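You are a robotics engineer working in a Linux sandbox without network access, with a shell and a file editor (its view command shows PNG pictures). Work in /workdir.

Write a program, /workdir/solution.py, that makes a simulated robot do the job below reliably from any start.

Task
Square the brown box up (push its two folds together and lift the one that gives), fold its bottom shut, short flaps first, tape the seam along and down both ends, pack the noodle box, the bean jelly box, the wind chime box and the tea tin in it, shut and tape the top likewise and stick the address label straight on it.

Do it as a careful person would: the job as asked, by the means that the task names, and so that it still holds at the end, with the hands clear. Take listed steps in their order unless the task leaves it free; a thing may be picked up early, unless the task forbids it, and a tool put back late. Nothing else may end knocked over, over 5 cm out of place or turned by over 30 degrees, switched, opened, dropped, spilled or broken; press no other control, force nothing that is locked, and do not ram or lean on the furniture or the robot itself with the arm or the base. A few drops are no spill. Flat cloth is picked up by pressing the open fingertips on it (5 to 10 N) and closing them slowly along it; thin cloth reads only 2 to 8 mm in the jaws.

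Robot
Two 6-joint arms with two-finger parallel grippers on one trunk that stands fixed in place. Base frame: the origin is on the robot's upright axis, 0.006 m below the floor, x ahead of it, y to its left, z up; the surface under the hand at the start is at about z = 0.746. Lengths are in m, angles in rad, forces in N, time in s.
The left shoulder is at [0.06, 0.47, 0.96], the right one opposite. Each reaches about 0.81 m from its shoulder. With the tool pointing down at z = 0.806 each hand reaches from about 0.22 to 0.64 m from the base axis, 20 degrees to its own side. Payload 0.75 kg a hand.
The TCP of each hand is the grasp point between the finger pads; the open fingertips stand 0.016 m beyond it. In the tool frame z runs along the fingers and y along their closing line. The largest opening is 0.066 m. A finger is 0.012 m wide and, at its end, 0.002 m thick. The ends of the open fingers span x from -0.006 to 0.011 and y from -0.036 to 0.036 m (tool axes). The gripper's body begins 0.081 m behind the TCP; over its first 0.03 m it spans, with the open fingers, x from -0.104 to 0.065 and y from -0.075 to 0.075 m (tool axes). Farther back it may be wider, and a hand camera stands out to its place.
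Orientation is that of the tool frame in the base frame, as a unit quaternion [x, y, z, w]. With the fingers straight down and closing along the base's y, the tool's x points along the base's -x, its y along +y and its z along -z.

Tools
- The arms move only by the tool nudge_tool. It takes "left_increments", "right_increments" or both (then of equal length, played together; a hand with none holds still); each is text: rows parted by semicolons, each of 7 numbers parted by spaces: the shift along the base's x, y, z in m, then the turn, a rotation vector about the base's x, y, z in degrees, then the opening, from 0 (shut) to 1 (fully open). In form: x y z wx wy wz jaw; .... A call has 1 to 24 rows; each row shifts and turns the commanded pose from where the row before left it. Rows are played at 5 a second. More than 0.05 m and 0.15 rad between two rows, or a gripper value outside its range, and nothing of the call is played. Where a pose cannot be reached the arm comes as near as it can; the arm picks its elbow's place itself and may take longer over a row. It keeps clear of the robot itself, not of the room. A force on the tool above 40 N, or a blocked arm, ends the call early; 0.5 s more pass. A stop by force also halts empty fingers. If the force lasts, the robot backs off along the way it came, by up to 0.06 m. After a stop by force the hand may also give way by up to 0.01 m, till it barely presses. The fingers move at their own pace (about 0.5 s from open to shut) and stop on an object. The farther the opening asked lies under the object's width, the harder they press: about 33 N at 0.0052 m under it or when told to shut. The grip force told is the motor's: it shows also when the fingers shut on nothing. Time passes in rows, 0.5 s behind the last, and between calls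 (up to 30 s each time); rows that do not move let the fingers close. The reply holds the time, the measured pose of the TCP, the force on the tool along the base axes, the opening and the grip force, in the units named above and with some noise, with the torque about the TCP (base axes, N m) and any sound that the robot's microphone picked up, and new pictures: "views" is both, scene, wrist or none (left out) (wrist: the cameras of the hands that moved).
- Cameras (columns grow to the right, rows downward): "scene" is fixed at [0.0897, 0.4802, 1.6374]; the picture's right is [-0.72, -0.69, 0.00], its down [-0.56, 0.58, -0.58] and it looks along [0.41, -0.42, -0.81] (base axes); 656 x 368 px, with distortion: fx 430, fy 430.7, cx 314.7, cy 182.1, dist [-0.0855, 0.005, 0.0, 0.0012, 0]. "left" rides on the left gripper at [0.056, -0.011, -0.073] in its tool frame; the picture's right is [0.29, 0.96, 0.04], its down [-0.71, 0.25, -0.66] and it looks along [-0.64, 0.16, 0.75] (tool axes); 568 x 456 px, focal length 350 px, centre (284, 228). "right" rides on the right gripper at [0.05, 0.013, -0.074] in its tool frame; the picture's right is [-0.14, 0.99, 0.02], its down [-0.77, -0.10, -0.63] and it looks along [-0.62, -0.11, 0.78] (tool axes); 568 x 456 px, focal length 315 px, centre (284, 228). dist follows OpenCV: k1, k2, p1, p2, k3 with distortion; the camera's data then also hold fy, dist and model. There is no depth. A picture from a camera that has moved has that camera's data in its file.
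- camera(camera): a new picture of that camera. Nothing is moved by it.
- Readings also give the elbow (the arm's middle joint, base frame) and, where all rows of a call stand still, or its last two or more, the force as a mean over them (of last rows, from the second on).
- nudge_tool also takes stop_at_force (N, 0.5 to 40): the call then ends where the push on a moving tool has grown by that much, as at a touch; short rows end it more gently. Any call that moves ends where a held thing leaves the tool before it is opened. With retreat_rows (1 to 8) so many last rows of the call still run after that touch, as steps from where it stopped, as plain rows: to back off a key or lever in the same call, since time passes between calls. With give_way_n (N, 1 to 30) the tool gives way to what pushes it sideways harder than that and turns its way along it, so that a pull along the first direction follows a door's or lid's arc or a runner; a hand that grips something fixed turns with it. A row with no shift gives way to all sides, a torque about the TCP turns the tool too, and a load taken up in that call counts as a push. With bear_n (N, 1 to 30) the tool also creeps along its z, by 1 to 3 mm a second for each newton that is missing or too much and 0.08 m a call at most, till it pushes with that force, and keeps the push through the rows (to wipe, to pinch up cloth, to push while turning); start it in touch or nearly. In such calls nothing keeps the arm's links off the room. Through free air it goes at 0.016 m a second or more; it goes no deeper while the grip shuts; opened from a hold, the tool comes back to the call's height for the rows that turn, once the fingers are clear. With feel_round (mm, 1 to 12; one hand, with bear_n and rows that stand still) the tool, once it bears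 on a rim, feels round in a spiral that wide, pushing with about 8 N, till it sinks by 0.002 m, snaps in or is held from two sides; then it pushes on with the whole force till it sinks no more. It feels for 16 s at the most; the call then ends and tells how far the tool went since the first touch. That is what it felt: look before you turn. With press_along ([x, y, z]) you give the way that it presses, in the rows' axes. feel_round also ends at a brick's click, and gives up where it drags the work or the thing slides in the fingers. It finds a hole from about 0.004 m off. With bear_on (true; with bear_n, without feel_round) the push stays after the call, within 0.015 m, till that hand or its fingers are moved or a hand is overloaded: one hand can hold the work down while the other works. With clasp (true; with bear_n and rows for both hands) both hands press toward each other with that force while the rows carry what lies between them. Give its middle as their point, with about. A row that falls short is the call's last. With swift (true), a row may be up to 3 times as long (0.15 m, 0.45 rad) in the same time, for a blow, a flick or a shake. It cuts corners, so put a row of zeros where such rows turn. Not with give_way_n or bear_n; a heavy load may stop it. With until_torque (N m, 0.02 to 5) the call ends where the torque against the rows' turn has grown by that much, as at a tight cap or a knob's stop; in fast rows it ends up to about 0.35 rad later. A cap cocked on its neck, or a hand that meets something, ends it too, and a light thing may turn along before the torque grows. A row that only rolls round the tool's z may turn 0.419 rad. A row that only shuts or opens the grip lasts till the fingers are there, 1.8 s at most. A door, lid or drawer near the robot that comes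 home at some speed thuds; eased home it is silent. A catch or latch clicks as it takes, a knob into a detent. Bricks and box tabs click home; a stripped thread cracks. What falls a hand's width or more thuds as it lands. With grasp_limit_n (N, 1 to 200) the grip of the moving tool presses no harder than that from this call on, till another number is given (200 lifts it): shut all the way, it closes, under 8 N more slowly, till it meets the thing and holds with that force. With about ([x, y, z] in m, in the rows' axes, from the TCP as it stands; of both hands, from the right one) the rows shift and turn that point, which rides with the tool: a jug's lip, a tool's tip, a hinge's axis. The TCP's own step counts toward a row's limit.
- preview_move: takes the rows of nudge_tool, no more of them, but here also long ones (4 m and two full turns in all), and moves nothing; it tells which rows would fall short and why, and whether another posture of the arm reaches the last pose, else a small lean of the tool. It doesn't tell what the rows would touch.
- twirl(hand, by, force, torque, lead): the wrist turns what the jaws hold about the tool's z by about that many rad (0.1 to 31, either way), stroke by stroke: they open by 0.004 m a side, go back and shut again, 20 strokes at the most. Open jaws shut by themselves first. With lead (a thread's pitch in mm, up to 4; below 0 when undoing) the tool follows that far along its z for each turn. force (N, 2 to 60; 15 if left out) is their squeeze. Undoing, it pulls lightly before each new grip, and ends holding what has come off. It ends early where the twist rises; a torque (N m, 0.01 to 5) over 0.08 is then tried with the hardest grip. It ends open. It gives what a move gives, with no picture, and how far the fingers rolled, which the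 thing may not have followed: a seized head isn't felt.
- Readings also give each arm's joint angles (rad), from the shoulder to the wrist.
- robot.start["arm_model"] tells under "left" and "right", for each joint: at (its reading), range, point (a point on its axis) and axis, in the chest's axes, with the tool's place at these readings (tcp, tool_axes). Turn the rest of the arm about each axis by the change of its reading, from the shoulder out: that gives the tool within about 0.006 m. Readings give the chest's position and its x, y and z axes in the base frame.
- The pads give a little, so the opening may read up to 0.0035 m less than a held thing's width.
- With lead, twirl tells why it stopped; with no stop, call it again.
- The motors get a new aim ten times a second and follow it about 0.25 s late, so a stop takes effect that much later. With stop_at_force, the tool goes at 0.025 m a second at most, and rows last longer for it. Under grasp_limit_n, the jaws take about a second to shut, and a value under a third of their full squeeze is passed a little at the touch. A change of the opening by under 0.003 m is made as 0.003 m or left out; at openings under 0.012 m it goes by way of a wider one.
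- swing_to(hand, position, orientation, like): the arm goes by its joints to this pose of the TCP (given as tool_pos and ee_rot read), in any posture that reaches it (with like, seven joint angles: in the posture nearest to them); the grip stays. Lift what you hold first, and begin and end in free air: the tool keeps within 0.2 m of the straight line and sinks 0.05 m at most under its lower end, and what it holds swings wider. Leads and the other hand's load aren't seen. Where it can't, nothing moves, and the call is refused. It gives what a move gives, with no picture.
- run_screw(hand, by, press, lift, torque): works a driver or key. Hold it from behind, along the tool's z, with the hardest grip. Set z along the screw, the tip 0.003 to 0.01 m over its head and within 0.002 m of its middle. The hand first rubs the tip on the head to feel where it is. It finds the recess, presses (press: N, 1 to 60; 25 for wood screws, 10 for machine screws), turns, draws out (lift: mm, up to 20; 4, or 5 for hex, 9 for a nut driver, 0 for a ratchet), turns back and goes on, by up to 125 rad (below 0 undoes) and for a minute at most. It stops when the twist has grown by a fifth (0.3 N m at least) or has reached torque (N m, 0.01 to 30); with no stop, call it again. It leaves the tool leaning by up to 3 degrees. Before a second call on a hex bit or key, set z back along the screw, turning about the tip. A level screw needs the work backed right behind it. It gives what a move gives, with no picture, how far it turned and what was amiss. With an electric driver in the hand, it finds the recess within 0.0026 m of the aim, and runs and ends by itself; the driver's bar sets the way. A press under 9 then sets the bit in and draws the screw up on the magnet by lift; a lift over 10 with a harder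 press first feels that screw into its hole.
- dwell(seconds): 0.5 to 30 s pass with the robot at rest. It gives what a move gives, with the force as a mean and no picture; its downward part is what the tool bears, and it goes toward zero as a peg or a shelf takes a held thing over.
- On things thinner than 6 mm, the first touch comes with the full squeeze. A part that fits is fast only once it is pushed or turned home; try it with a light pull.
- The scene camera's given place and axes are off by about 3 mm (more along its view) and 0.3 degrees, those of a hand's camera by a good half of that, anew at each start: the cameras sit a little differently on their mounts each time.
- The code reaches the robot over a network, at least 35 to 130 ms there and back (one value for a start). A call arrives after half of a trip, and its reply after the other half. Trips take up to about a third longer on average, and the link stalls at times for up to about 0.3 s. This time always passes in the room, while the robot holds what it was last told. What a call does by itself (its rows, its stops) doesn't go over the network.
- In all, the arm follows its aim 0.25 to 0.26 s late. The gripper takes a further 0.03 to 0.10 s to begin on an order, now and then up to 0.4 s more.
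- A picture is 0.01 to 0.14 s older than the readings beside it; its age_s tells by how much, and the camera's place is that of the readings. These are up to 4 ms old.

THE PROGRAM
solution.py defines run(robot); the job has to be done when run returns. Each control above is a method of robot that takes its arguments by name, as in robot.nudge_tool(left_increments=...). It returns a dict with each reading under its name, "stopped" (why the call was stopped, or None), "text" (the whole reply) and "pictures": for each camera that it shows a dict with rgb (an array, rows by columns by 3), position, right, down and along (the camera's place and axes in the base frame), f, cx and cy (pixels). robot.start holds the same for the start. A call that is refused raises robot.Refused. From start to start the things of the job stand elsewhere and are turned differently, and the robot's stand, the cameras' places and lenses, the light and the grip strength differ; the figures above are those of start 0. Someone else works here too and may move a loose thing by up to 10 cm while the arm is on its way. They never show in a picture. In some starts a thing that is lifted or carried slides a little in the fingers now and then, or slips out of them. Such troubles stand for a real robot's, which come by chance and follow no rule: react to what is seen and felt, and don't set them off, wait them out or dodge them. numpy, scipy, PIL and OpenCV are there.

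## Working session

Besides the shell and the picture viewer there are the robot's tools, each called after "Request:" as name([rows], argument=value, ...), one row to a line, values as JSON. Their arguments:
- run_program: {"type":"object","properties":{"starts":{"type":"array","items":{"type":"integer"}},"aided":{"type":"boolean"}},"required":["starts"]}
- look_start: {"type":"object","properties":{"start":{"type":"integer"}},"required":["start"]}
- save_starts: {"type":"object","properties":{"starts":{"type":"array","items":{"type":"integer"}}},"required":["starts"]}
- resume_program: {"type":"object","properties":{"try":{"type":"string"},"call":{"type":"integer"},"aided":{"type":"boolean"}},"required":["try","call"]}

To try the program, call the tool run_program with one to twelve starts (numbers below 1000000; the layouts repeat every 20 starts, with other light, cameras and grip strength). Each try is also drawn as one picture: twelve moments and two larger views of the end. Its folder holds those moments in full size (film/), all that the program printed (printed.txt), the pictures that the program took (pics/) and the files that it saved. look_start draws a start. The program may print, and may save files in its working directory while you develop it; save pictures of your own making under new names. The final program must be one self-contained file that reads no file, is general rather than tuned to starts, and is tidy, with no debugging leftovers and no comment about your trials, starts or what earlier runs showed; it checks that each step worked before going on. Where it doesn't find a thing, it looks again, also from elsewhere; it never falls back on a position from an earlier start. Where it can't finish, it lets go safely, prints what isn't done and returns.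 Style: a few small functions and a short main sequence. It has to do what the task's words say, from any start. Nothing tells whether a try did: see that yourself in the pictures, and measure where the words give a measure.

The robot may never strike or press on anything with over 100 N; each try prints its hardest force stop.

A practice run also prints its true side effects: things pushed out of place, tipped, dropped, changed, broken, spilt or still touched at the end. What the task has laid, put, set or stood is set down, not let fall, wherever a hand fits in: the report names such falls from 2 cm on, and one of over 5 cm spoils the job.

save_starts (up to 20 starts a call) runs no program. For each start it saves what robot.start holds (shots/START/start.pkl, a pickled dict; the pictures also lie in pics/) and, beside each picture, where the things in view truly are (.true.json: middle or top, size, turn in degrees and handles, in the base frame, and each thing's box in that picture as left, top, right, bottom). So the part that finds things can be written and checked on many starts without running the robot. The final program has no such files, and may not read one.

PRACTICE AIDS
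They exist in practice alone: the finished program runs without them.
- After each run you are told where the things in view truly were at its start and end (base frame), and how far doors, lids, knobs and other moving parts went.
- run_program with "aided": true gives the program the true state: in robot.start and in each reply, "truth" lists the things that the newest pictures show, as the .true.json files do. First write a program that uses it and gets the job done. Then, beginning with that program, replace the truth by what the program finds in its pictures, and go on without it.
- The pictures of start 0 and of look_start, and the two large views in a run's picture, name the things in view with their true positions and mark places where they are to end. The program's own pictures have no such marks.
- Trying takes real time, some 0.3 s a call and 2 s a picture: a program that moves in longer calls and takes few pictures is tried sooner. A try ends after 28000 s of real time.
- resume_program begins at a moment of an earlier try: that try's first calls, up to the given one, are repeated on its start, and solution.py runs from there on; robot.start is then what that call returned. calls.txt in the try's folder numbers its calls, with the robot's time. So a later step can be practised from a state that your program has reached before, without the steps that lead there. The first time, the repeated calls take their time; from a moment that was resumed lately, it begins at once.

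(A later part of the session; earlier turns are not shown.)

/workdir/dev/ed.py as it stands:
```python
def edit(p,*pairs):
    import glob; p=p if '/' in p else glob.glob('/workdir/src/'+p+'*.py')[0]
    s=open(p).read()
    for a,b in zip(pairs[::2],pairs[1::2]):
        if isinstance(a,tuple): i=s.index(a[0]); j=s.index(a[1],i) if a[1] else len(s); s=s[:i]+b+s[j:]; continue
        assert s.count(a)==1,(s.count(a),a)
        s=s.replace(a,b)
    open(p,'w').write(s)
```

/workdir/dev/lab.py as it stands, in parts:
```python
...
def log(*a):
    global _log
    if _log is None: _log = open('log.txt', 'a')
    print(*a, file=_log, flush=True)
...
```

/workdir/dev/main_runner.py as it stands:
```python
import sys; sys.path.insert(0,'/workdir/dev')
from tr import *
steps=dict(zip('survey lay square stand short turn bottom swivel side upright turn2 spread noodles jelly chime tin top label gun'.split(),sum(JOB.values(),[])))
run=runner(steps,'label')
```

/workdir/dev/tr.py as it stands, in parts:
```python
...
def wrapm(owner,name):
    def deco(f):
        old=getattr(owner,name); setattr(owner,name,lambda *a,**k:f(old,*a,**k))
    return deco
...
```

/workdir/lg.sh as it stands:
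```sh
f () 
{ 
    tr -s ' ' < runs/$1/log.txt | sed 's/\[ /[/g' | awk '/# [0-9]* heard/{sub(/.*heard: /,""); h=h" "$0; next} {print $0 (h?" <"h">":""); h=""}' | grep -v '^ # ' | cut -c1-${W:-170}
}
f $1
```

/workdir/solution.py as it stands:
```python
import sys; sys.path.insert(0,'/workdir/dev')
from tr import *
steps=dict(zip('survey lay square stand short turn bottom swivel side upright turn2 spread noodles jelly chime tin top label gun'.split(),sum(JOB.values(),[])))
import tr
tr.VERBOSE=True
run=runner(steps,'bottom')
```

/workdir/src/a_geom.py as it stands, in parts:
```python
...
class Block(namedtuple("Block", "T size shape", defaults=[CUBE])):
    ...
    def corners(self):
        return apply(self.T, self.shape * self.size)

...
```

Request:
resume_program(try="173_start62", call=377, aided=true)

```text
start 62: the program ran to its end; ended at 1348 s after 364 calls; force stops 0; side effects: none; picture: runs/178_start62/film.png
truly, at the start (base frame, m): brown box middle [0.487, -0.015, 0.735], turned -111.0 degrees; noodle box middle [0.429, 0.162, 0.75], turned -95.0 degrees; brown box inside top [0.446, 0.001, 0.817], turned -111.0 degrees; bean jelly box middle [0.382, 0.294, 0.749], turned 29.0 degrees; wind chime box middle [0.638, 0.335, 0.762], turned 141.0 degrees; tea tin middle [0.292, -0.268, 0.768], turned -104.0 degrees; address label middle [0.606, 0.189, 0.808], turned -100.0 degrees; brown box back bottom flap middle [0.345, -0.132, 0.745], turned to 0.0 degrees (shut 90.0, open 0.0); brown box back wall middle [0.431, -0.164, 0.745], turned to 178.0 degrees (shut 90.0, open 0.0); brown box front bottom flap middle [0.402, 0.017, 0.735], turned to 0.0 degrees (shut 90.0, open 0.0); brown box right wall middle [0.418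, -0.197, 0.738], turned to 2.0 degrees (shut 90.0, open 0.0); brown box left bottom flap middle [0.418, 0.049, 0.742], turned to 0.0 degrees (shut 90.0, open 0.0); brown box left wall middle [0.5, 0.018, 0.742], turned to 2.0 degrees (shut 90.0, open 0.0); brown box back top flap middle [0.516, -0.197, 0.745], turned to 0.0 degrees (shut 90.0, open 0.0); brown box right top flap middle [0.5, -0.228, 0.738], turned to -0.0 degrees (shut 90.0, open 0.0); brown box front top flap middle [0.573, -0.047, 0.735], turned to 0.0 degrees (shut 90.0, open 0.0)
truly, at the end (base frame, m): brown box middle [0.411, -0.112, 0.865], turned -24.0 degrees; noodle box middle [0.494, 0.267, 0.75], turned 173.0 degrees; brown box inside top [0.445, -0.038, 0.909], turned -24.0 degrees; bean jelly box middle [0.382, 0.294, 0.749], turned 29.0 degrees; wind chime box middle [0.638, 0.335, 0.762], turned 141.0 degrees; tea tin middle [0.36, -0.481, 0.768], turned -50.0 degrees; address label middle [0.606, 0.189, 0.808], turned -100.0 degrees; brown box right bottom flap middle [0.512, -0.07, 0.912], turned to 90.0 degrees (shut 90.0, open 0.0); brown box left bottom flap middle [0.374, -0.004, 0.912], turned to 90.0 degrees (shut 90.0, open 0.0); brown box right wall middle [0.549, -0.085, 0.865], turned to 91.8 degrees (shut 90.0, open 0.0); brown box left wall middle [0.336, 0.012, 0.865], turned to 91.8 degrees (shut 90.0, open 0.0); brown box front bottom flap middle [0.428, -0.075, 0.915], turned to 90.3 degrees (shut 90.0, open 0.0); brown box back bottom flap middle [0.457, 0.002, 0.915], turned to 90.3 degrees (shut 90.0, open 0.0); brown box right top flap middle [0.548, -0.085, 0.777], turned to 1.1 degrees (shut 90.0, open 0.0); brown box front top flap middle [0.411, -0.112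, 0.773], turned to 0.5 degrees (shut 90.0, open 0.0); brown box back wall middle [0.474, 0.039, 0.865], turned to 88.2 degrees (shut 90.0, open 0.0)
truly, parts that move: brown box back bottom flap turns from 90 (shut) to 0 (open) degrees: 0 at the start, 0 to 90.3 on the way, 90.3 at the end; brown box back wall turns from 90 (shut) to 0 (open) degrees: 178 at the start, 87.7 to 178 on the way, 88.2 at the end; brown box front bottom flap turns from 90 (shut) to 0 (open) degrees: 0 at the start, 0 to 90.3 on the way, 90.3 at the end; brown box right wall turns from 90 (shut) to 0 (open) degrees: 2 at the start, 2 to 92.3 on the way, 91.8 at the end; brown box left bottom flap turns from 90 (shut) to 0 (open) degrees: 0 at the start, 0 to 90.2 on the way, 90 at the end; brown box left wall turns from 90 (shut) to 0 (open) degrees: 2 at the start, 2 to 92.3 on the way, 91.8 at the end; brown box back top flap turns from 90 (shut) to 0 (open) degrees: 0 at the start, 0 to 0.9 on the way, 0.9 at the end; brown box right top flap turns from 90 (shut) to 0 (open) degrees: -0 at the start, -0 to 1.2 on the way, 1.1 at the end
```

```bash
cd /workdir && W=200 ./lg.sh 178_start62 | tail -n +9 | grep -v '^ >' | head -30
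```

```text
 locate tape [0 -2 -1] 0.61 near
 slide gun
 plan right 1.86 open=0.046 spin=180 pitc=-10 roll=32 alon=-0.05 (card 30@0 strain 1.15@1/5 d=0.586 q=[0.3 1.2 0.7 0.1 0.7 1.7]; gap 4@1)
 close tape [-1 -2 -1] z1 [35] change [-0.6 -0.3]
 locate tape [-1 -2 -1] 0.64 near
 locate tape [-1 -3 -1] 0.65 near
 slide gun
 plan right 1.41 open=0.046 spin=180 pitc=-10 roll=32 alon=-0.05 (card 30@0 strain 1.11@1/5 d=0.583 q=[0.3 1.1 0.7 0.1 0.7 1.7]; gap 7@1)
 close tape [-2 -3 -1] z1 [33] change [-0.3 -0. ]
 locate tape [-1 -3 -1] 0.68 near
 locate tape [-1 -3 -1] 0.63 near
 slide gun
 plan right 1.07 open=0.046 spin=180 pitc=-20 roll=32 alon=-0.05 (card 30@0 strain 1.03@1/5 d=0.577 q=[0.3 1.1 0.8 0.4 0.6 1.4]; gap 9@1)
 close tape [-1 -7 -1] z1 [34] change [0.1 -3.2]
 locate tape [-1 -3 0] 0.66 near
 locate tape [-1 -3 0] 0.65 near
 slide gun
 plan right 0.75 open=0.046 spin=180 pitc=-20 roll=32 alon=-0.05 (card 30@0 strain 0.96@1/5 d=0.572 q=[0.3 1.1 0.9 0.4 0.6 1.5]; gap 12@1)
 close tape [-1 -2 -1] z1 [35] change [-0.1 1.3]
RETRY 500 Missed('the fingers did not shut well on the tape gun') tape_seam:174>again:85>take_gun:42>clear_gun:194>slide_gun:180>transfer:125>take:58
 box [88] moved [-4. 1.] 0 c=93 [91 53 89 52] err [-4. -1. 1.] -1.0 c=92 b[89 53 89 53] t[1 1 -0 1]
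 locate noodle [2 -4 -1] 0.78 
 locate jelly [1 -4 -1] 0.84 
 locate chime [2 -7 -1] 0.90 
 locate tea [-9 0 0] 0.81 
 locate tape [-2 -1 0] 0.51 
 locate address [0 -6 -1] 0.65 
 plan left 0.05 open=0.046 
 plan right 0.04 open=0.046 
 box [88] moved [8. -3.] 3 c=92 [90 89 90 90] err [-4. -1. 1.] -0.7 c=92 b[90 90 90 90] t[1 1 -0 1]
```

```bash
cd /workdir && W=200 ./lg.sh 178_start62 | tail -n +40 | grep -v '^ >' | head -40; python3 - <<'EOF'
import sys; sys.path.insert(0,'/workdir/dev')
from ed import edit
open('/workdir/dev/tr.py','a').write('''@wrapm(Arm,'carry')
def _(old,a,thing=None):
    old(a,thing)
    if thing and sys._getframe(2).f_code.co_name=='take': log('  width %+.1f'%((a.width-np.ptp(a.cargo[-1].corners[:,1]))*1e3))
''')
EOF
```

```text
CKPT shut1 178_start62 568 t=1010
 locate tape [0 -4 -1] 0.63 near
 locate tape [0 -3 -1] 0.63 near
 slide gun
 plan right 0.66 open=0.046 spin=180 pitc=-20 roll=32 alon=-0.05 (card 30@0 strain 0.92@1/5 d=0.569 q=[0.3 1.1 0.9 0.4 0.6 1.5]; gap 15@1)
 close tape [-1 -2 -1] z1 [36] change [-0.9 1.7]
 locate tape [-3 -2 -2] 0.62 near
 locate tape [-3 -2 -2] 0.59 near
 slide gun
 plan right 0.55 open=0.046 spin=180 pitc=-20 roll=32 alon=-0.05 (card 30@0 strain 0.86@1/5 d=0.565 q=[0.3 1.1 0.9 0.4 0.5 1.5]; gap 19@1)
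 close tape [-1 -2 -1] z1 [36] change [-0.2 1.4]
 locate tape [-2 -2 -2] 0.62 near
 locate tape [-2 -3 -2] 0.62 near
 slide gun
 plan right 1.32 open=0.046 spin=180 pitc=-20 roll=22 alon=-0.05 (card 30@0 strain 1.20@1/5 d=0.590 q=[0.3 1.2 0.7 0.3 0.9 1.7]; gap 19@1)
 close tape [-1 -6 -1] z1 [51] change [0.2 -2.2]
 locate tape [-3 -2 -1] 0.60 near
 gun home [-212. 89.] -120
 by [-0.094 -0.093]
 slide gun
 plan right 0.16 open=0.046 spin=0 pitc=10 roll=-12 alon=0 
 close tape [-4 3 -1] z1 [48] change [-0.2 4.8]
 locate tape [-4 -2 0] 0.44 near
 locate tape [-4 0 0] 0.47 near
 gun home [0. 28.] -4
 by [-0.102 -0.232]
 plan right 0.03 open=0.04 spin=180 
 close tape [-9 0 -1] z1 [54] change [-5.2 -0.7]
 hold [57, 31, 29] [0.6 -0.9 -2.7 0.6 0.2 -0.6]
 plan right 0.43 open=0 far=-3 near=78 (card 30@0 strain 0.82@0/28 d=0.519 q=[0.3 0.5 1.3 -1.4 -0.7 1.4]; gap 30@0)
 hold [56, 17, 14] [2.7 -0.8 -2.5 -0.2 4.1 -0.8]
 hold [47, 25, 15] [4. -0.5 -3.8 -0.3 2.7 -1.5] < rip, rip>
 locate tape [-5 -1 0] 0.48 near < rip, rip rip, rip, rip, rip rip, rip rip, rip rip snap>
 gun home [-4. 27.] -4
 box [86] moved [5. -3.] 1 c=92 [90 89 90 90] err [-4. -2. 1.] -1.1 c=92 b[90 90 90 90] t[1 1 -0 0]
CKPT bottom 178_start62 741 t=1348
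```

```bash
cd /workdir && ls && cat build.sh mk.sh dry.sh && wc -l src/*.py
```

```text
build.sh
ckpt
dev
dry.sh
last.sh
lg.sh
logs.sh
mk.sh
old
pics
runs
shots
show.sh
solution.py
src
st.sh
start0
tl.sh
tmp
#!/bin/bash
# the real, self-contained program
cd /workdir; cat src/*.py | grep -v '^ *print(\("\|np\)' > solution.py; python3 -c "import ast;ast.parse(open('solution.py').read())"; wc -l solution.py
#!/bin/bash
# mk.sh LASTSTEP 'extra python' : writes solution.py
cd /workdir; { head -n -1 dev/main_runner.py; echo "import tr"; echo "$2"; echo "run=runner(steps,'${1:-gun}')"; } > solution.py
#!/bin/bash
# all layouts on two processors
cd /workdir; export OMP_NUM_THREADS=1 OPENBLAS_NUM_THREADS=1
python3 dev/dry.py "$@" 0 1 2 3 4 5 6 7 8 9 > tmp/d0.txt 2>&1 & python3 dev/dry.py "$@" 10 11 12 13 14 15 16 17 18 19 > tmp/d1.txt 2>&1; wait; cat tmp/d0.txt tmp/d1.txt | sed 's/ q=\[[^]]*\];//g; s/plan //g; s/open=0.0/o/g; s/ d=0.[0-9]*//g; s/t=[0-9]* cpu=//; s/ | /|/g; s/strain/s/g; s/gap 30@0//g; s/card 30@0//g; s/the \([a-z]*\) hand has no room or no reach//' | cut -c1-${W:-400}
   179 src/a_geom.py
   382 src/b_arm.py
   272 src/c_view.py
   150 src/d_things.py
   261 src/e_bench.py
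   268 src/f_hands.py
   455 src/g_box.py
   182 src/h_tape.py
    86 src/i_label.py
    82 src/j_main.py
  2317 total
```

```bash
cd /workdir && cat src/f_hands.py
```

```text
# ---------------------------------------------------------------- taking and putting things

ABOVE = CEILING + 0.03


def raised(T, height):
    return shift(0, 0, height) @ T


def hold_on(thing, spin, along=0):
    """The level frame at the place where the fingertips take a thing."""
    return thing.T @ shift(thing.kind.hold(thing.size) + along * X) @ turn(Z, spin)


def grasp(hold, pitch, roll=0):
    return tip_at(hold @ turn(X, roll), (0, 0, 0), (sin(pitch), 0, -cos(pitch)), Y)


def over(arm, T, height):
    """The pose so high over T; near the end of its reach the hand leans back there."""
    tip = pose((T @ TIP)[:3, 3])
    lean = np.interp(norm(apply(raised(T, height), -HAND * Z) - arm.shoulder), (0.51, 0.58), (0, 16))
    return raised(tip @ turn(unit(np.cross(tip[:3, 3] - arm.shoulder, Z)), lean) @ inv(tip) @ T, height)


def feel_table(bench, arm):
    """Lower the fingertips in small steps till they are held up, and tell how high they are then."""
    def lowest(T):
        return arm.hand_points(T, arm.opening)[:, 2].min()

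    for height in bench.table[2, 3] + np.arange(0.002, -0.014, -0.002):
        bench.go(arm, raised(arm.aim, height - lowest(arm.aim)), speed=0.03)
        if lowest(arm.at) - height > (0.001 if arm.force > 17 else 0.005):
            break
    return lowest(arm.at)


def take(bench, arm, kind, plan):
    """Check from close by that a thing is still there, and shut the fingers on it."""
    if not bench.other(arm).busy:
        bench.park(bench.other(arm))
    bench.reach(arm, plan)
    thing, (spin, pitch, roll, along) = bench.things[kind], (plan.choice.get(name, 0) for name in ("spin", "pitch", "roll", "along"))
    bench.go(arm, raised(grasp(hold_on(thing, spin, along), pitch, roll), 0.045))
    bench.settle(arm)
    seen, share = bench.refine(thing, [bench.snap(arm)], 0.001, (30, 16, 8, 4, 3))
    off = max(apart(seen.T, thing.T) / (0.012, 0.12))
    if off > 1 or share < 0.2 + 0.2 * off:
        raise Missed(f"the {kind.name} has moved")
    T = grasp(hold_on(seen, spin, along), pitch, roll)
    bench.go(arm, raised(T, 0.032), speed=0.05)
    bench.settle(arm)
    bench.go(arm, T, speed=0.04)
    bench.grip([arm], 0, kind.force)
    squarely = spin if kind is TIN else round(spin / 90) * 90
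    arm.carry(seen.moved(inv(grasp(hold_on(seen, squarely, along), pitch))))
    if abs(arm.width - np.ptp(arm.cargo[-1].corners[:, 1])) > max(0.006, abs(roll) / 2400):
        raise Missed(f"the fingers did not shut well on the {kind.name}")
    bench.things[kind] = seen
    if kind is GUN and not bench.gun_place:
        bench.gun_place = seen


def release(bench, arm, T, opening):
    """Let go of what the hand holds, which has come to rest with the tool at T."""
    bench.grip([arm], opening)
    bench.things[arm.held.kind] = arm.held.moved(T).lying()
    arm.carry()


def let_go(bench, arm):
    """Open the hand and draw it back and up."""
    arm.carry()
    bench.grip([arm], min(arm.width + 0.012, OPEN))
    arm.busy, back = False, raised(arm.aim @ shift(0, 0, -0.04), 0.01)
    with suppress(Trouble):
        bench.go(arm, back, speed=0.06)
        bench.go(arm, over(arm, back, bench.headroom(back)))


def again(bench, attempt, *arguments):
    """Make an attempt at handling a thing, and make it anew where the thing was missed."""
    for last in (False, False, False, True):
        try:
            return attempt(bench, *arguments)
        except Missed:
            if last:
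                raise
            let_go(bench, min(bench.arms, key=lambda arm: (arm.busy, not arm.cargo, arm.at[2, 3])))


def way_to_move(bench, thing, moves):
    """The arm and the best plan for moving a thing. Each move is a function from its hold to where that may go."""
    def way_of(opening, spin, pitch, roll, along, move):
        usual, hold = hold_on(thing, spin), hold_on(thing, spin, along)
        here, there = grasp(hold, pitch, roll), grasp(move(usual) @ inv(usual) @ hold, pitch)
        return [over(arm, here, ABOVE), here, over(arm, there, bench.headroom(there)), raised(there, 0.04), there]

    def plan_for(holds, rolls):
        return arm.choose(way_of, bench.room() + beside, bench.carton() + bench.loose() + [bench.top()], [2] * (kind is not GUN),
                          opening=kind.openings(thing.size), spin=kind.spins, pitch=kind.pitches, roll=rolls, along=holds, move=moves)

    kind, arm = thing.kind, bench.nearest_arm(thing.T)
    beside = [block for block in bench.loose(kind) if not bench.box.holds(block)]
    plan = plan_for([0], (0, 12, -12))
    for too_hard, rolls in ((1.3, (0, 12, -12)), (2, (22, -22)), (2, (32, -32))):
        if plan.cost > too_hard:
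            plan = min(plan, plan_for(kind.other_holds, rolls), key=lambda plan: plan.cost)
    return arm, plan


def put(bench, arm, way, opening):
    """Bring what the hand holds down by a way of three poses, and leave it there."""
    if arm.held.kind is not GUN:
        bench.reach(arm, Plan(0, arm.effort(way)[1], way, opening, None))
        bench.go(arm, way[1], speed=0.07)
        bench.settle(arm)
    bench.go(arm, raised(way[2], -0.003), speed=0.03)
    release(bench, arm, way[2], min(opening, arm.width + 0.012))
    bench.go(arm, way[1], way[0], speed=0.07)


def transfer(bench, kind, arm, plan):
    """Lift a thing over to another place; the heavy gun is slid there."""
    take(bench, arm, kind, plan)
    if kind is not GUN:
        bench.go(arm, raised(arm.aim, 0.035), plan.way[0], speed=0.05)
    put(bench, arm, plan.way[2:], plan.opening)


def obstacles(bench, kind):
    """What a thing that is set down on the table has to keep away from."""
    rims = [span(bench.table, (-1, -1, -1), corner) for corner in ((-0.015, 1, 1), (1, -0.61, 1))]
    return bench.loose(kind) + bench.carton() + bench.room() + rims


def opened_box(bench):
    """The box as it will stand to be packed."""
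    return Carton(level(*bench.work_spot, bench.table[2, 3] + TOP, ASLANT), 90, (-36, -50) * 2, (90,) * 4)


def on_spot(bench, thing):
    """How far a thing reaches into the room that the box needs on its work spot."""
    return SWING - clearance(vec(*bench.work_spot, thing.T[2, 3])[None], thing.blocks(), SWING)


def lifting(bench, gun, spin=180):
    """The way down to the gun's handle and up again. Held flat, the gun would sag in the fingers, so its nose trails on the table."""
    shoulder, nose, way = bench.right.shoulder, pose((gun.T @ ROLLER.T)[:3, 3]), []
    outward = unit((hold_on(gun, 0)[:3, 3] - shoulder) * (1, 1, 0))
    for tilt in (0, 12, 24, 36, 48):
        move = nose @ turn(np.cross(Z, outward), tilt) @ inv(nose)
        lowest = min(block.corners[:, 2].min() for block in gun.moved(move).blocks())
        T = raised(move @ grasp(hold_on(gun, spin), 0), gun.T[2, 3] - lowest)
        way.append(shift(-outward * max(norm(apply(T, -HAND * Z) - shoulder) - 0.45, 0) * ramp(tilt, 0, 30)) @ T)
    return [raised(way[0], ABOVE)] + way + [raised(way[-1], 0.05)]


def gun_lane(bench):
    """The points that the gun passes through as it is lifted."""
    gun = bench.things[GUN]
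    way = lifting(bench, gun)[1:]
    return np.vstack([apply(T @ inv(way[0]), skins(gun.blocks())) for T in densely(way)])


def too_far(bench, gun):
    """How far the gun lies beyond where the right hand can lift it."""
    return max(norm(hold_on(gun, 0)[:2, 3] - bench.right.shoulder[:2]) - 0.51, 0)


def note_gun_moved(bench):
    """See how far the gun has come from where it was taken. Far from where it was put, someone else has moved it."""
    put_at = bench.things[GUN]
    bench.examine(put_at)
    after = bench.things[GUN] if apart(bench.things[GUN].T, put_at.T)[0] < 0.04 else put_at
    bench.gun_home, bench.gun_place = inv(after.T) @ bench.gun_place.T @ bench.gun_home, None


def slide_gun(bench, moves):
    transfer(bench, GUN, *way_to_move(bench, bench.things[GUN], [move.dot for move in moves]))
    note_gun_moved(bench)


def clear_gun(bench, points=np.zeros((1, 3))):
    """Slide the gun into reach, and just out of the way of a hand that is to pass through the points."""
    def drawback(step):
        room = min(clearance(avoided - step, gun.blocks()) + 0.01, clearance(own + step, others), 0.022)
        return norm(step) + 3 * too_far(bench, gun.moved(shift(step))) - 20 * room

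    gun, others = bench.find(GUN), obstacles(bench, GUN)
    own = skins(gun.blocks())
    avoided = np.vstack([points[points[:, 2] < own[:, 2].max() + 0.01], bench.clutter])
    steps = [vec(cos(bearing), sin(bearing), 0) * length for bearing in range(0, 360, 15) for length in np.arange(0.02, 0.15, 0.015)]
    slide_gun(bench, map(shift, sorted(steps, key=drawback)[:3]))


def return_gun(bench):
    for _ in range(2):
        if max(apart(bench.gun_home, BASE) / (0.025, 0.25)) > 1:
            gun = bench.find(GUN)
            slide_gun(bench, [gun.T @ bench.gun_home @ inv(gun.T)])


def set_aside(bench, kind, points=np.zeros((1, 3))):
    """Move a thing to where it is easy to get at, and out of the way of a hand that is to pass through the points."""
    def drawback(T):
        own, fingers = thing._replace(T=T).blocks()[0], Block(T @ shift(0, 0, 0.03), vec(thing.size[0], 0.1, 0.06))
        column = own._replace(size=own.size + Z)
        room = min(clearance(own.skin, others, 0.014), clearance(bench.clutter, [column], 0.01) + 0.004)
        return (0.1 * abs(norm(T[:2, 3] - shoulder) - 0.4) + 2 * on_spot(bench, thing._replace(T=T)) - 20 * room
                - clearance(apply(T, [0.14 * Z]), opened, 0.1) - clearance(fingers.skin, others, 0.05)
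                - 3 * clearance(lane, [own], 0.014) - clearance(lane[::5], [column], 0.014) - 3 * clearance(points, [own], 0.025))

    def improved(T):
        for step in (0.016, 0.016, 0.008, 0.008, 0.004):
            T = min((T @ level(step * x, step * y, 0, 600 * step * yaw) for x, y, yaw in (0 * Z, X, -X, Y, -Y, Z, -Z)), key=drawback)
        return T

    thing, opened, others = bench.find(kind), opened_box(bench).blocks(), obstacles(bench, kind)
    arm = bench.nearest_arm(thing.T)
    shoulder, lane = arm.shoulder[:2], gun_lane(bench)[::2]
    places = [min((level(*shoulder, bench.table[2, 3], arm.sign * bearing) @ level(out, 0, 0, yaw)
                   for bearing in range(-20, 50, 4)), key=drawback)
              for out in np.arange(0.25, 0.53, 0.03) for yaw in (0, -30, 30, -60, 60, 90)]
    places = sorted(map(improved, sorted(places, key=drawback)[:20] + [thing.T]), key=drawback)
    moves = [lambda hold, T=T: T @ shift(kind.hold(thing.size)) for T in places if drawback(T) < drawback(places[0]) + 0.03]
    transfer(bench, kind, *way_to_move(bench, thing, moves))


def make_room(bench, points, kinds=(GUN, *GOODS)):
    """Move the things that lie where something is to pass through the points."""
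    points = points[points[:, 2] < bench.table[2, 3] + CEILING]
    for kind in kinds:
        thing = bench.things[kind]
        if len(points) and not bench.box.holds(thing) and clearance(points, thing.blocks()) < 0.006:
            again(bench, clear_gun, points) if kind is GUN else again(bench, set_aside, kind, points)


Each = namedtuple("Each", "left right")  # a stage that differs between the hands


def prepare(bench, hands, stages, **ranges):
    """Bring the hands to the first of some stages; hands[arm](arm, *stage, **choice) is the pose of each at a stage.

    For each hand the choice from the ranges is made that suits all stages best, and things that are in the way even
    so are first set aside. The result is a function that takes the hands on through stages, in step.
    """
    def way_of(arm, through, **choice):
        return [hands[arm](arm, *getattr(stage, arm.name, stage), **choice) for stage in through]

    def best(arm, blocks):
        return arm.choose(partial(way_of, arm, stages), bench.room() + blocks, [bench.top()], **ranges)

    def advance(further, speed=0.07):
        bench.move({arm: way_of(arm, further, **choices[arm]) for arm in hands}, speed)

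    for arm in hands:
        if best(arm, bench.loose()).cost > 0.6:
            plan = best(arm, bench.things[LABEL].blocks())
            make_room(bench, np.vstack([arm.hand_points(T, plan.opening) for T in densely(plan.way)]))
    choices = {}
    for arm in hands:
        plan = best(arm, bench.loose())
        bench.reach(arm, plan)
        choices[arm] = plan.choice
    return advance
```

```bash
cd /workdir && (./mk.sh gun; nohup ./dry.sh lay:gun > tmp/dry_all.txt 2>&1 &) ; cat src/a_geom.py src/b_arm.py
```

```text
"""Makes up a shipping box with two arms, packs it, tapes it shut and labels it.

Poses are 4 x 4 matrices in the robot's base frame. Lengths are in m, joint angles in rad and
all other angles in degrees.
"""
import itertools
import re
from collections import namedtuple
from contextlib import suppress
from functools import cached_property, lru_cache, partial

import cv2
import numpy as np
from scipy.optimize import differential_evolution, least_squares
from scipy.sparse.csgraph import dijkstra
from scipy.spatial.transform import Rotation


class Trouble(Exception):
    """A step did not work."""


class OutOfReach(Trouble):
    """An arm fell short of a pose."""


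class Blocked(Trouble):
    """An arm was stopped on its way."""


class Missed(Trouble):
    """A thing was not where the hand went for it, or did not stay in the fingers."""


# ---------------------------------------------------------------- geometry

X, Y, Z = np.eye(3)
BASE = np.eye(4)
CUBE = np.array(list(itertools.product((-0.5, 0.5), repeat=3)))
DRUM = np.array([(np.cos(a) / 2, np.sin(a) / 2, z) for z in (-0.5, 0.5) for a in np.arange(24) * np.pi / 12])


def vec(*values):
    return np.array(values, float)


def norm(v):
    return float(np.linalg.norm(v))


def unit(v):
    return np.asarray(v, float) / norm(v)


def sin(degrees):
    return np.sin(np.radians(degrees))


def cos(degrees):
    return np.cos(np.radians(degrees))


def wrap(degrees, period=360):
    return (degrees + period / 2) % period - period / 2


def rot(rotation_vector):
    return cv2.Rodrigues(np.asarray(rotation_vector, float))[0]


def rotvec(T):
    return Rotation.from_matrix(T[:3, :3]).as_rotvec()


def pose(p, R=BASE[:3, :3]):
    T = np.eye(4)
    T[:3, :3], T[:3, 3] = R, p
    return T


def shift(*p):
    return pose(np.ravel(p))


def turn(axis, degrees):
    return pose(0, rot(axis * np.radians(degrees)))


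def level(x, y, z, yaw):
    """The pose of a thing that lies level."""
    return shift(x, y, z) @ turn(Z, yaw)


def yaw_of(T):
    return float(np.degrees(np.arctan2(T[1, 0], T[0, 0])))


def inv(T):
    return pose(-T[:3, :3].T @ T[:3, 3], T[:3, :3].T)


def apply(T, points):
    return np.asarray(points, float) @ T[:3, :3].T + T[:3, 3]


def pointing(p, z, y):
    """The pose at p with its z axis along z and its y axis as near to y as can be."""
    z = unit(z)
    x = unit(np.cross(y, z))
    return pose(p, np.column_stack([x, np.cross(z, x), z]))


def blend(A, B, t):
    return pose(A[:3, 3] * (1 - t) + B[:3, 3] * t, rot(rotvec(B @ inv(A)) * t) @ A[:3, :3])


def apart(A, B):
    """Distance and angle (rad) between two poses."""
    return vec(norm(A[:3, 3] - B[:3, 3]), np.arccos(np.clip((np.sum(A[:3, :3] * B[:3, :3]) - 1) / 2, -1, 1)))


def densely(way):
    """The poses of a way, and more between them."""
    return [blend(A, B, t) for A, B in zip(way, way[1:])
            for t in np.linspace(0, 1, int(apart(A, B)[0] / 0.035) + 1, endpoint=False)] + [way[-1]]


class Block(namedtuple("Block", "T size shape", defaults=[CUBE])):
    """A cuboid or a cylinder, centred on its pose."""

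    @property
    def corners(self):
        return apply(self.T, self.shape * self.size)

    @property
    def skin(self):
        return skin(self.corners) if len(self.shape) == len(CUBE) else self.corners

    def moved(self, T):
        return self._replace(T=T @ self.T)

    def gaps(self, points):
        """How far outside each of the points lies."""
        local = np.abs((points - self.T[:3, 3]) @ self.T[:3, :3]).T
        if len(self.shape) > len(CUBE):
            local[0], local[1] = np.hypot(local[0], local[1]), 0
        x, y, z = local - self.size[:, None] / 2
        return (np.sqrt(np.maximum(x, 0) ** 2 + np.maximum(y, 0) ** 2 + np.maximum(z, 0) ** 2)
                + np.minimum(np.maximum(np.maximum(x, y), z), 0))


def span(T, low, high, shape=CUBE):
    """The block between two opposite corners that are given in the frame T."""
    return Block(T @ shift(np.add(low, high) / 2), np.abs(np.subtract(high, low)), shape)


def skin(corners, spacing=0.012):
    """Points all over the faces of a body with eight corners."""
    counts = [int(norm(corners[k] - corners[0]) / spacing) + 2 for k in (4, 2, 1)]
    grid = np.array(list(itertools.product(*(np.linspace(-1, 1, n) for n in counts))))
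    grid = grid[np.abs(grid).max(1) > 0.999]
    return np.prod(0.5 + grid[:, None] * CUBE, axis=2) @ corners


def skins(blocks):
    return np.vstack([block.skin for block in blocks])


def clearances(points, blocks, enough=0.03):
    """The least gap between the points and each block; a gap over `enough` counts as that."""
    middle = points.mean(0, keepdims=True)
    reach = np.sqrt(np.square(points - middle).sum(1).max()) + enough
    return np.array([block.gaps(points).min(initial=enough) if block.gaps(middle) < reach else enough for block in blocks])


def clearance(points, blocks, enough=0.03):
    return clearances(points, blocks, enough).min(initial=enough)


# ---------------------------------------------------------------- arms

UPPER_ARM, FOREARM, HAND, CRANK = 0.3059, 0.300, 0.200, 0.1965
JOINT_LOW = vec(-1.0, -1.78, 0.06, -3.0, -1.8, -3.0)
JOINT_HIGH = vec(2.0, 1.19, 3.05, 3.0, 2.15, 3.0)
FRICTION = vec(0.0026, 0.009, 0.007, 0.002, 0.004, 0.003)  # how far a joint trails its command
LOAD_FRICTION = vec(0, 0.44, 0, 0, 0, 0)  # and how much more, as a share of its sag
STIFFNESS = vec(110, 230, 700, 85, 140, 16)  # N m / rad
LEVER = vec(0.5, 0.5, 0.4, 0.2, 0.22, 0.12)  # about how far a joint moves the hand, m / rad
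PARKED = vec(-0.1, -0.4, 1.8, 0, 1.6, 0)
OPEN = 0.066
TIP = shift(0.003, 0, 0.016)  # midway between the fingertips, in the tool frame

Plan = namedtuple("Plan", "cost q way opening choice")


def tip_at(T, p, z, y):
    """The tool pose with the fingertips at p, the fingers along z and closing along y, all in the frame T."""
    return T @ pointing(p, z, y) @ inv(TIP)


def finger_parts(opening):
    """The corners of the two fingers in the tool frame."""
    sections = [((-0.002, 0.008), (0.0, 0.002), 0.016), ((-0.03, 0.03), (0.005, 0.031), -0.054),
                ((-0.03, 0.03), (0.0, 0.031), -0.072)]
    return [np.array([(xs[i], side * (opening / 2 + ys[j]), z) for i in (0, 1) for j in (0, 1) for xs, ys, z in ends])
            for side in (-1, 1) for ends in zip(sections, sections[1:])]


PALM = [span(BASE, low, high).corners for low, high in (
    ((-0.02, -0.075, -0.096), (0.02, 0.075, -0.072)), ((-0.035, -0.04, -0.2), (0.035, 0.04, -0.096)),
    ((0.02, -0.03, -0.11), (0.068, 0.03, -0.067)), ((-0.117, -0.027, -0.145), (-0.035, 0.027, -0.092)))]


@lru_cache(maxsize=None)
def hand_skin(opening):
    return np.vstack([skin(part, 0.011) for part in finger_parts(opening)] + [skin(part, 0.016) for part in PALM])


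class Arm:
    """Kinematics and state of one arm. Joint angles are the true ones unless named otherwise."""

    def __init__(self, name, start):
        self.name = name
        self.sign = -1.0 if name == "left" else 1.0
        self.shoulder = np.add(start["chest position"], start["arm_model"][name]["point"][1])
        tool = pose(start[name + "_tool_pos"], Rotation.from_quat(start[name + "_ee_rot"]).as_matrix())
        self.camera = inv(tool) @ camera_pose(start["pictures"][name])
        self.mount_error = BASE
        self.offset = np.zeros(6)  # true joint angles less their readings
        self.opening, self.busy = OPEN, False  # it is busy while it holds the box down
        self.carry()
        self.read(start)
        self.lose_track()

    def read(self, reply):
        self.reading = np.delete(reply[self.name + "_joint angles"], 2)
        self.width, self.squeeze = reply[self.name + "_gripper_width"], reply[self.name + "_grasp_force"]
        self.force = norm(reply[self.name + "_contact_force"])

    def lose_track(self):
        """Guess the commanded pose from the readings, till the next swing sets it anew."""
        self.lost = True
        self.trim = np.zeros(6)  # lasting difference between reading and command
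        self.lead = np.zeros(6)  # how far the command runs ahead to overcome friction
        self.wanted = self.reading
        self.command = self.step_to(self.q)

    def carry(self, thing=None):
        """Note what the hand holds, given in the tool frame."""
        self.held, self.cargo, self.weight = (thing, thing.blocks(), thing.kind.weight) if thing else (None, [], 0.0)
        self.cargo_skin = [block.skin for block in self.cargo]

    @property
    def q(self):
        return self.reading + self.offset

    @property
    def goal(self):
        return self.wanted + self.offset

    @property
    def at(self):
        """Where the tool is."""
        return self.fk(self.q)

    @property
    def aim(self):
        """Where the tool was last sent."""
        return self.fk(self.goal)

    def links(self, q):
        """Elbow, wrist and tool pose."""
        base = rot(Z * self.sign * q[0])
        elbow = self.shoulder + base @ vec(np.sin(q[1] + CRANK), 0, np.cos(q[1] + CRANK)) * UPPER_ARM
        fore = base @ rot(Y * (q[1] + q[2]))
        wrist = elbow + fore[:, 2] * FOREARM
        R = fore @ rot(Z * self.sign * q[3]) @ rot(Y * q[4]) @ rot(Z * self.sign * q[5])
        return elbow, wrist, pose(wrist + R[:, 2] * HAND, R)

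    def fk(self, q):
        return self.links(q)[2]

    def postures(self, T):
        """All joint angles that put the tool at T."""
        w = T[:3, 3] - T[:3, 2] * HAND - self.shoulder
        d = norm(w)
        if not 0.19 < d < UPPER_ARM + FOREARM - 0.006:
            return []
        yaw, lean = np.arctan2(w[1], w[0]), np.arctan2(np.hypot(w[0], w[1]), w[2])
        upper = lean - np.arccos((UPPER_ARM ** 2 + d * d - FOREARM ** 2) / (2 * UPPER_ARM * d)) - CRANK
        fore = lean + np.arccos((FOREARM ** 2 + d * d - UPPER_ARM ** 2) / (2 * FOREARM * d))
        M = (rot(Z * yaw) @ rot(Y * fore)).T @ T[:3, :3]
        both = [vec(self.sign * yaw, upper, fore - upper, self.sign * np.arctan2(k * M[1, 2], k * M[0, 2]),
                    k * np.arccos(np.clip(M[2, 2], -1, 1)), self.sign * np.arctan2(k * M[2, 1], -k * M[2, 0]))
                for k in (1, -1)]
        return [q for q in both if np.all((JOINT_LOW < q - self.offset) & (q - self.offset < JOINT_HIGH))]

    def ik(self, T, near):
        found = self.postures(T)
        if not found:
            raise Trouble(f"the {self.name} hand cannot reach {T[:3, 3].round(3)}")
        return min(found, key=lambda q: np.abs(q - near).sum())

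    def strain(self, q):
        """How awkward a posture is: stretched, near a straight wrist, near a stop or with the elbow out. 1 is the most to use."""
        stretch = norm(self.links(q)[1] - self.shoulder) + 0.009 * self.weight
        to_stop = np.minimum(q - self.offset - JOINT_LOW, JOINT_HIGH - q + self.offset).min()
        elbow_out = -np.sin(q[1]) * np.sin(q[0]) * (self.sign < 0)
        return max((stretch - 0.5) / 0.075, (0.45 - abs(q[4] - self.offset[4])) / 0.25, (0.3 - to_stop) / 0.27, elbow_out / 0.2,
                   -q[1] / 0.7, 0)

    def give(self, q, force, point):
        """How far the joints give under a force at a point of the tool frame."""
        elbow, wrist, T = self.links(q)
        across = rot(Z * self.sign * q[0]) @ Y
        axes = [Z * self.sign, across, across, unit(wrist - elbow) * self.sign,
                T[:3, :3] @ rot(-Z * self.sign * q[5]) @ Y, T[:3, 2] * self.sign]
        levers = apply(T, point) - [self.shoulder, self.shoulder, elbow, wrist, wrist, wrist]
        return np.sum(np.cross(levers, force) * axes, axis=1) / STIFFNESS

    def pressing(self, T, force, point=TIP[:3, 3]):
        """The pose to aim at so that the tool, held up at T, presses with that force, or as hard as the force limit allows."""
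        outward = abs(force @ unit(T[:3, 3] - self.shoulder))  # this way the joints' friction counts toward the limit
        force = force / max((norm(force) + 0.7 * outward) / 33, 1)
        return next((self.fk(q + self.give(q, force, point)) for q in self.postures(T)), T)

    def sag(self, q):
        """How far the joints give under the weight of the arm and its cargo."""
        elbow, wrist, T = self.links(q)
        out = rot(Z * self.sign * q[0]) @ X
        hand, fore = T[:3, 3] - wrist, unit(wrist - elbow)
        pitch_axis = T[:3, :3] @ rot(-Z * self.sign * q[5]) @ Y
        a, b, c = (elbow - self.shoulder) @ out, (wrist - elbow) @ out, hand @ out
        own = vec(0, 0.065 * a + 0.012 * b + 0.016 * c + 0.0065, 0.008 * (b + c) + 0.0036,
                  -0.04 * self.sign * np.cross(fore, hand)[2], -0.017 * np.cross(pitch_axis, hand)[2], 0)
        return own + (self.give(q, -self.weight * Z, self.cargo[0].T[:3, 3]) if self.weight else 0)

    def step_to(self, q):
        """Make q the goal and return the command that brings the arm there."""
        sag = self.sag(q)
        friction = FRICTION + LOAD_FRICTION * sag
        self.lead = np.clip(self.lead + 4 * (q - self.goal), -friction, friction)
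        self.wanted = q - self.offset
        return self.fk(self.wanted + self.lead - sag - self.trim)

    def hand_points(self, T, opening):
        """Points on the hand and its cargo."""
        return apply(T, np.vstack([hand_skin(round(opening, 3))] + self.cargo_skin))

    def limbs(self, q):
        """Upper arm and forearm as blocks."""
        elbow, wrist, _ = self.links(q)
        across = rot(Z * self.sign * q[0]) @ Y
        return [Block(pointing((a + b) / 2, b - a, across), vec(thick, 0.09, 0.35))
                for a, b, thick in ((self.shoulder, elbow, 0.13), (elbow, wrist, 0.07))]

    def blocks(self, q):
        """The whole arm as an obstacle."""
        T = self.fk(q)
        hand = [span(T, part.min(0), part.max(0)) for part in finger_parts(self.opening) + PALM]
        return hand + self.limbs(q) + [block.moved(T) for block in self.cargo]

    def choose(self, way_of, blocks, touched=(), breaks=(), **ranges):
        """The best of the ways way_of(**choice), for all choices from the ranges; early values are preferred.

        A way is a list of tool poses, with free travel at its breaks; one of the ranges is the opening. Only the ends of the fingers may come
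        near the touched blocks. A cost over 1 tells that the way is too tight or too far off.
        """
        best = Plan(np.inf, None, [self.aim], self.opening, None)
        for ranks in sorted(itertools.product(*(range(len(values)) for values in ranges.values())), key=sum):
            if 0.02 * sum(ranks) > best.cost:
                break
            choice = {name: values[k] for (name, values), k in zip(ranges.items(), ranks)}
            way, points = way_of(**choice), hand_skin(round(choice["opening"], 3))
            parts = np.split(np.array(way), breaks)
            efforts = [self.effort(part) for part in parts]
            cost, q = max(effort for effort, _ in efforts) + 0.02 * sum(ranks), efforts[0][1]
            tight = 0.0
            for T in itertools.chain.from_iterable(map(densely, parts)):
                if cost + tight >= best.cost:
                    break
                room = min(clearance(self.hand_points(T, choice["opening"]), blocks),
                           clearance(apply(T, points[points[:, 2] < -0.03]), touched))
                tight = max(tight, max(1.2 - room / 0.012, 0) ** 2)
            if cost + tight < best.cost:
                best = Plan(cost + tight, q, way, choice["opening"], choice)
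        return best

    def follow(self, way, q):
        """The postures along a way that is begun in the posture q, and more between them where they differ much."""
        path = [q]
        for A, B in zip(way, way[1:]):
            parts = int(np.abs(self.ik(B, path[-1]) - path[-1]).max() / 0.7) + 1
            for T in [blend(A, B, k / parts) for k in range(1, parts)] + [B]:
                path.append(self.ik(T, path[-1]))
        return path

    def effort(self, way):
        """How hard it is on the arm to follow a way, and the posture to begin it in."""
        options = [(np.inf, None)]
        for q in self.postures(way[0]):
            with suppress(Trouble):
                path = self.follow(way, q)
                if np.abs(np.diff(path, axis=0)).max(initial=0) < 1.2:
                    options.append((0.7 * max(map(self.strain, path)) ** 3 + 0.08 * norm((q - self.goal) * LEVER), q))
        return min(options, key=lambda option: option[0])

    def exits(self, q):
        """Postures by which the hand may get from q out into free air."""
        T = self.fk(q)
        out = unit((T[:3, 3] - self.shoulder) * (1, 1, 0))
        steps = [up * (Z - out * up) + aside * np.cross(Z, out) - back * T[:3, 2]
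                 for back, aside, up in itertools.product((0, 0.05), (0, 0.05, -0.05), (0, 0.06, 0.14, 0.24))]
        near = [self.ik(shift(step) @ T, q) for step in steps[1:] if self.postures(shift(step) @ T)]
        high = [vec(pan, *lift, *q[3:]) for pan in (q[0], 0.15, 0.5) for lift in ((-0.1, 1.6), (-0.1, 1.2))]
        return [k for k in near + high if self.strain(k) <= max(1, self.strain(q))]

    def route(self, q, blocks, tight=False):
        """The shortest chain of joint moves from the present goal to q that keeps clear of the blocks.

        Near its ends it may come as near to each block as it is there, and a tight route as near to all as to the nearest.
        """
        def room(k):
            forearm = self.limbs(k)[1].corners
            gaps = np.minimum(clearances(self.hand_points(self.fk(k), max(self.opening, self.width)), blocks),
                              clearances(np.vstack(np.linspace(forearm[::2], forearm[1::2], 8)), blocks) + 0.01)
            return gaps.min(initial=1) if tight else gaps

        def free(k):
            first, last = (gaps - 0.003 + 0.06 * norm((k - end) * LEVER) for end, gaps in ends)
            return np.all(room(k) > np.minimum(first, last).clip(max=0.02))

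        @lru_cache(maxsize=None)
        def barred(a, b):
            between = np.linspace(nodes[a], nodes[b], int(lengths[a, b] / 0.014) + 2)
            return not all(map(free, np.random.default_rng(0).permutation(between)))

        ends = [(k, room(k)) for k in (self.goal, q)]
        nodes = np.array([self.goal, q, *filter(free, self.exits(self.goal) + self.exits(q))])
        lengths = np.linalg.norm((nodes - nodes[:, None]) * LEVER, axis=2) + 0.01
        while (onward := dijkstra(lengths, indices=1, return_predecessors=True)[1])[0] >= 0:
            chain = [0]
            while chain[-1] != 1 and not barred(chain[-1], onward[chain[-1]]):
                chain.append(onward[chain[-1]])
            if chain[-1] == 1:
                return nodes[chain]
            lengths[onward[chain[-1]], chain[-1]] = np.inf
        if tight:
            raise Trouble(f"there is no clear way for the {self.name} arm")
        return self.route(q, blocks, tight=True)


def row_text(A, B, opening):
    return " ".join(f"{v:.6f}" for v in (*(B - A)[:3, 3], *np.degrees(rotvec(B @ inv(A))), min(opening / OPEN, 1)))


class Motion:
    """Moves both arms."""

    def __init__(self, robot):
        self.robot, self.heard = robot, []
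        self.left, self.right = self.arms = Arm("left", robot.start), Arm("right", robot.start)

    def other(self, arm):
        return self.right if arm is self.left else self.left

    def call(self, control, arms=(), **arguments):
        """Use one of the robot's controls, which moves the given arms."""
        try:
            reply = getattr(self.robot, control)(**arguments)
        except self.robot.Refused as refusal:
            raise Trouble(f"the robot refused a move: {refusal}")
        for arm in self.arms:
            arm.read(reply)
        self.heard += re.findall(r"\w+", "".join(re.findall(r"heard:(.*)", reply["text"])))
        if reply["stopped"] or "out of reach" in reply["text"] and "grasp_limit_n" not in arguments:
            for arm in self.arms if reply["stopped"] else arms:
                arm.lose_track()
            kind = Missed if "left the tool" in reply["text"] else OutOfReach if "out of reach" in reply["text"] else Blocked
            raise kind(f"a move was cut short: {reply['stopped'] or 'out of reach'}")
        return reply

    def wait(self, seconds):
        self.call("dwell", seconds=seconds)

    def swing(self, arm, q):
        """Go to q through free air; this also makes the commanded pose known."""
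        arm.command, arm.lost = arm.step_to(q), False
        self.call("swing_to", [arm], hand=arm.name, position=arm.command[:3, 3].tolist(),
                  orientation=Rotation.from_matrix(arm.command[:3, :3]).as_quat().tolist(),
                  like=np.insert(q - arm.offset, 2, 0).tolist())

    def play(self, paths, **options):
        """Follow joint paths, one for each arm that moves; the shorter path waits at its end."""
        rows = {arm: [] for arm in paths}
        for arm, path in paths.items():
            if arm.lost:
                self.swing(arm, path[0])
        for k in range(max(map(len, paths.values()))):
            targets = {arm: arm.step_to(path[min(k, len(path) - 1)]) for arm, path in paths.items()}
            parts = max(int(max(apart(arm.command, T) / (0.048, 0.145))) + 1 for arm, T in targets.items())
            for arm, T in targets.items():
                way = [blend(arm.command, T, part / parts) for part in range(parts + 1)]
                rows[arm] += [row_text(A, B, arm.opening) for A, B in zip(way, way[1:])]
                arm.command = T
        count = len(next(iter(rows.values())))
        for chunk in np.array_split(np.arange(count), (count + 23) // 24):
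            texts = {arm.name + "_increments": ";".join(rows[arm][k] for k in chunk) for arm in paths}
            self.call("nudge_tool", paths, **texts, **options)

    def move(self, ways, speed=0.1):
        """Go along straight lines through the given poses, the arms keeping in step."""
        paths = {arm: [arm.goal] for arm in ways}
        for targets in zip(*ways.values()):
            legs = {arm: (arm.fk(paths[arm][-1]), T) for arm, T in zip(ways, targets)}
            parts = max(int(max(apart(*leg) / (speed / 5, min(speed * 1.4, 0.13)))) + 1 for leg in legs.values())
            for (arm, leg), k in itertools.product(legs.items(), range(parts)):
                paths[arm].append(arm.ik(blend(*leg, (k + 1) / parts), paths[arm][-1]))
                if np.abs(paths[arm][-1] - paths[arm][-2]).max() > 0.7:
                    raise Trouble(f"the {arm.name} wrist would flip")
        self.play({arm: path[1:] for arm, path in paths.items()})

    def go(self, arm, *way, speed=0.1):
        self.move({arm: way}, speed)

    def travel(self, arm, q, blocks):
        """Go to the posture q by a clear route."""
        blocks = blocks + self.other(arm).blocks(self.other(arm).q)
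        arm.trim = arm.trim / 2
        for last_try in (False, False, True):
            chain = arm.route(q, blocks)
            pace = np.maximum(LEVER / (0.025 if arm.cargo else 0.045), 1 / 0.16)
            path = [k for a, b in zip(chain, chain[1:]) for k in np.linspace(a, b, int(norm((b - a) * pace)) + 2)][1:]
            try:
                return self.play({arm: path})
            except Blocked:
                reached = np.argmin([norm((k - arm.q) * LEVER) for k in path])
                self.swing(arm, path[max(reached - 2, 0)])
                raise
            except OutOfReach:
                if last_try:
                    raise

    def settle(self, *arms):
        """In free air, take out what is left between goal and reading."""
        for _ in range(3):
            off = [arm for arm in arms if max(apart(arm.at, arm.aim) / (0.0025, 0.02)) > 1]
            if not off:
                return
            for arm in off:
                error = arm.q - arm.goal
                arm.trim = np.clip(arm.trim + 0.6 * error, -0.04, 0.04)
                arm.lead = arm.lead - 4 * error
            self.play({arm: [arm.goal] for arm in off})

    def grip(self, arms, opening, force=200):
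        for arm in arms:
            arm.opening = opening
        self.play({arm: [arm.goal] * 2 for arm in arms}, grasp_limit_n=force)
```

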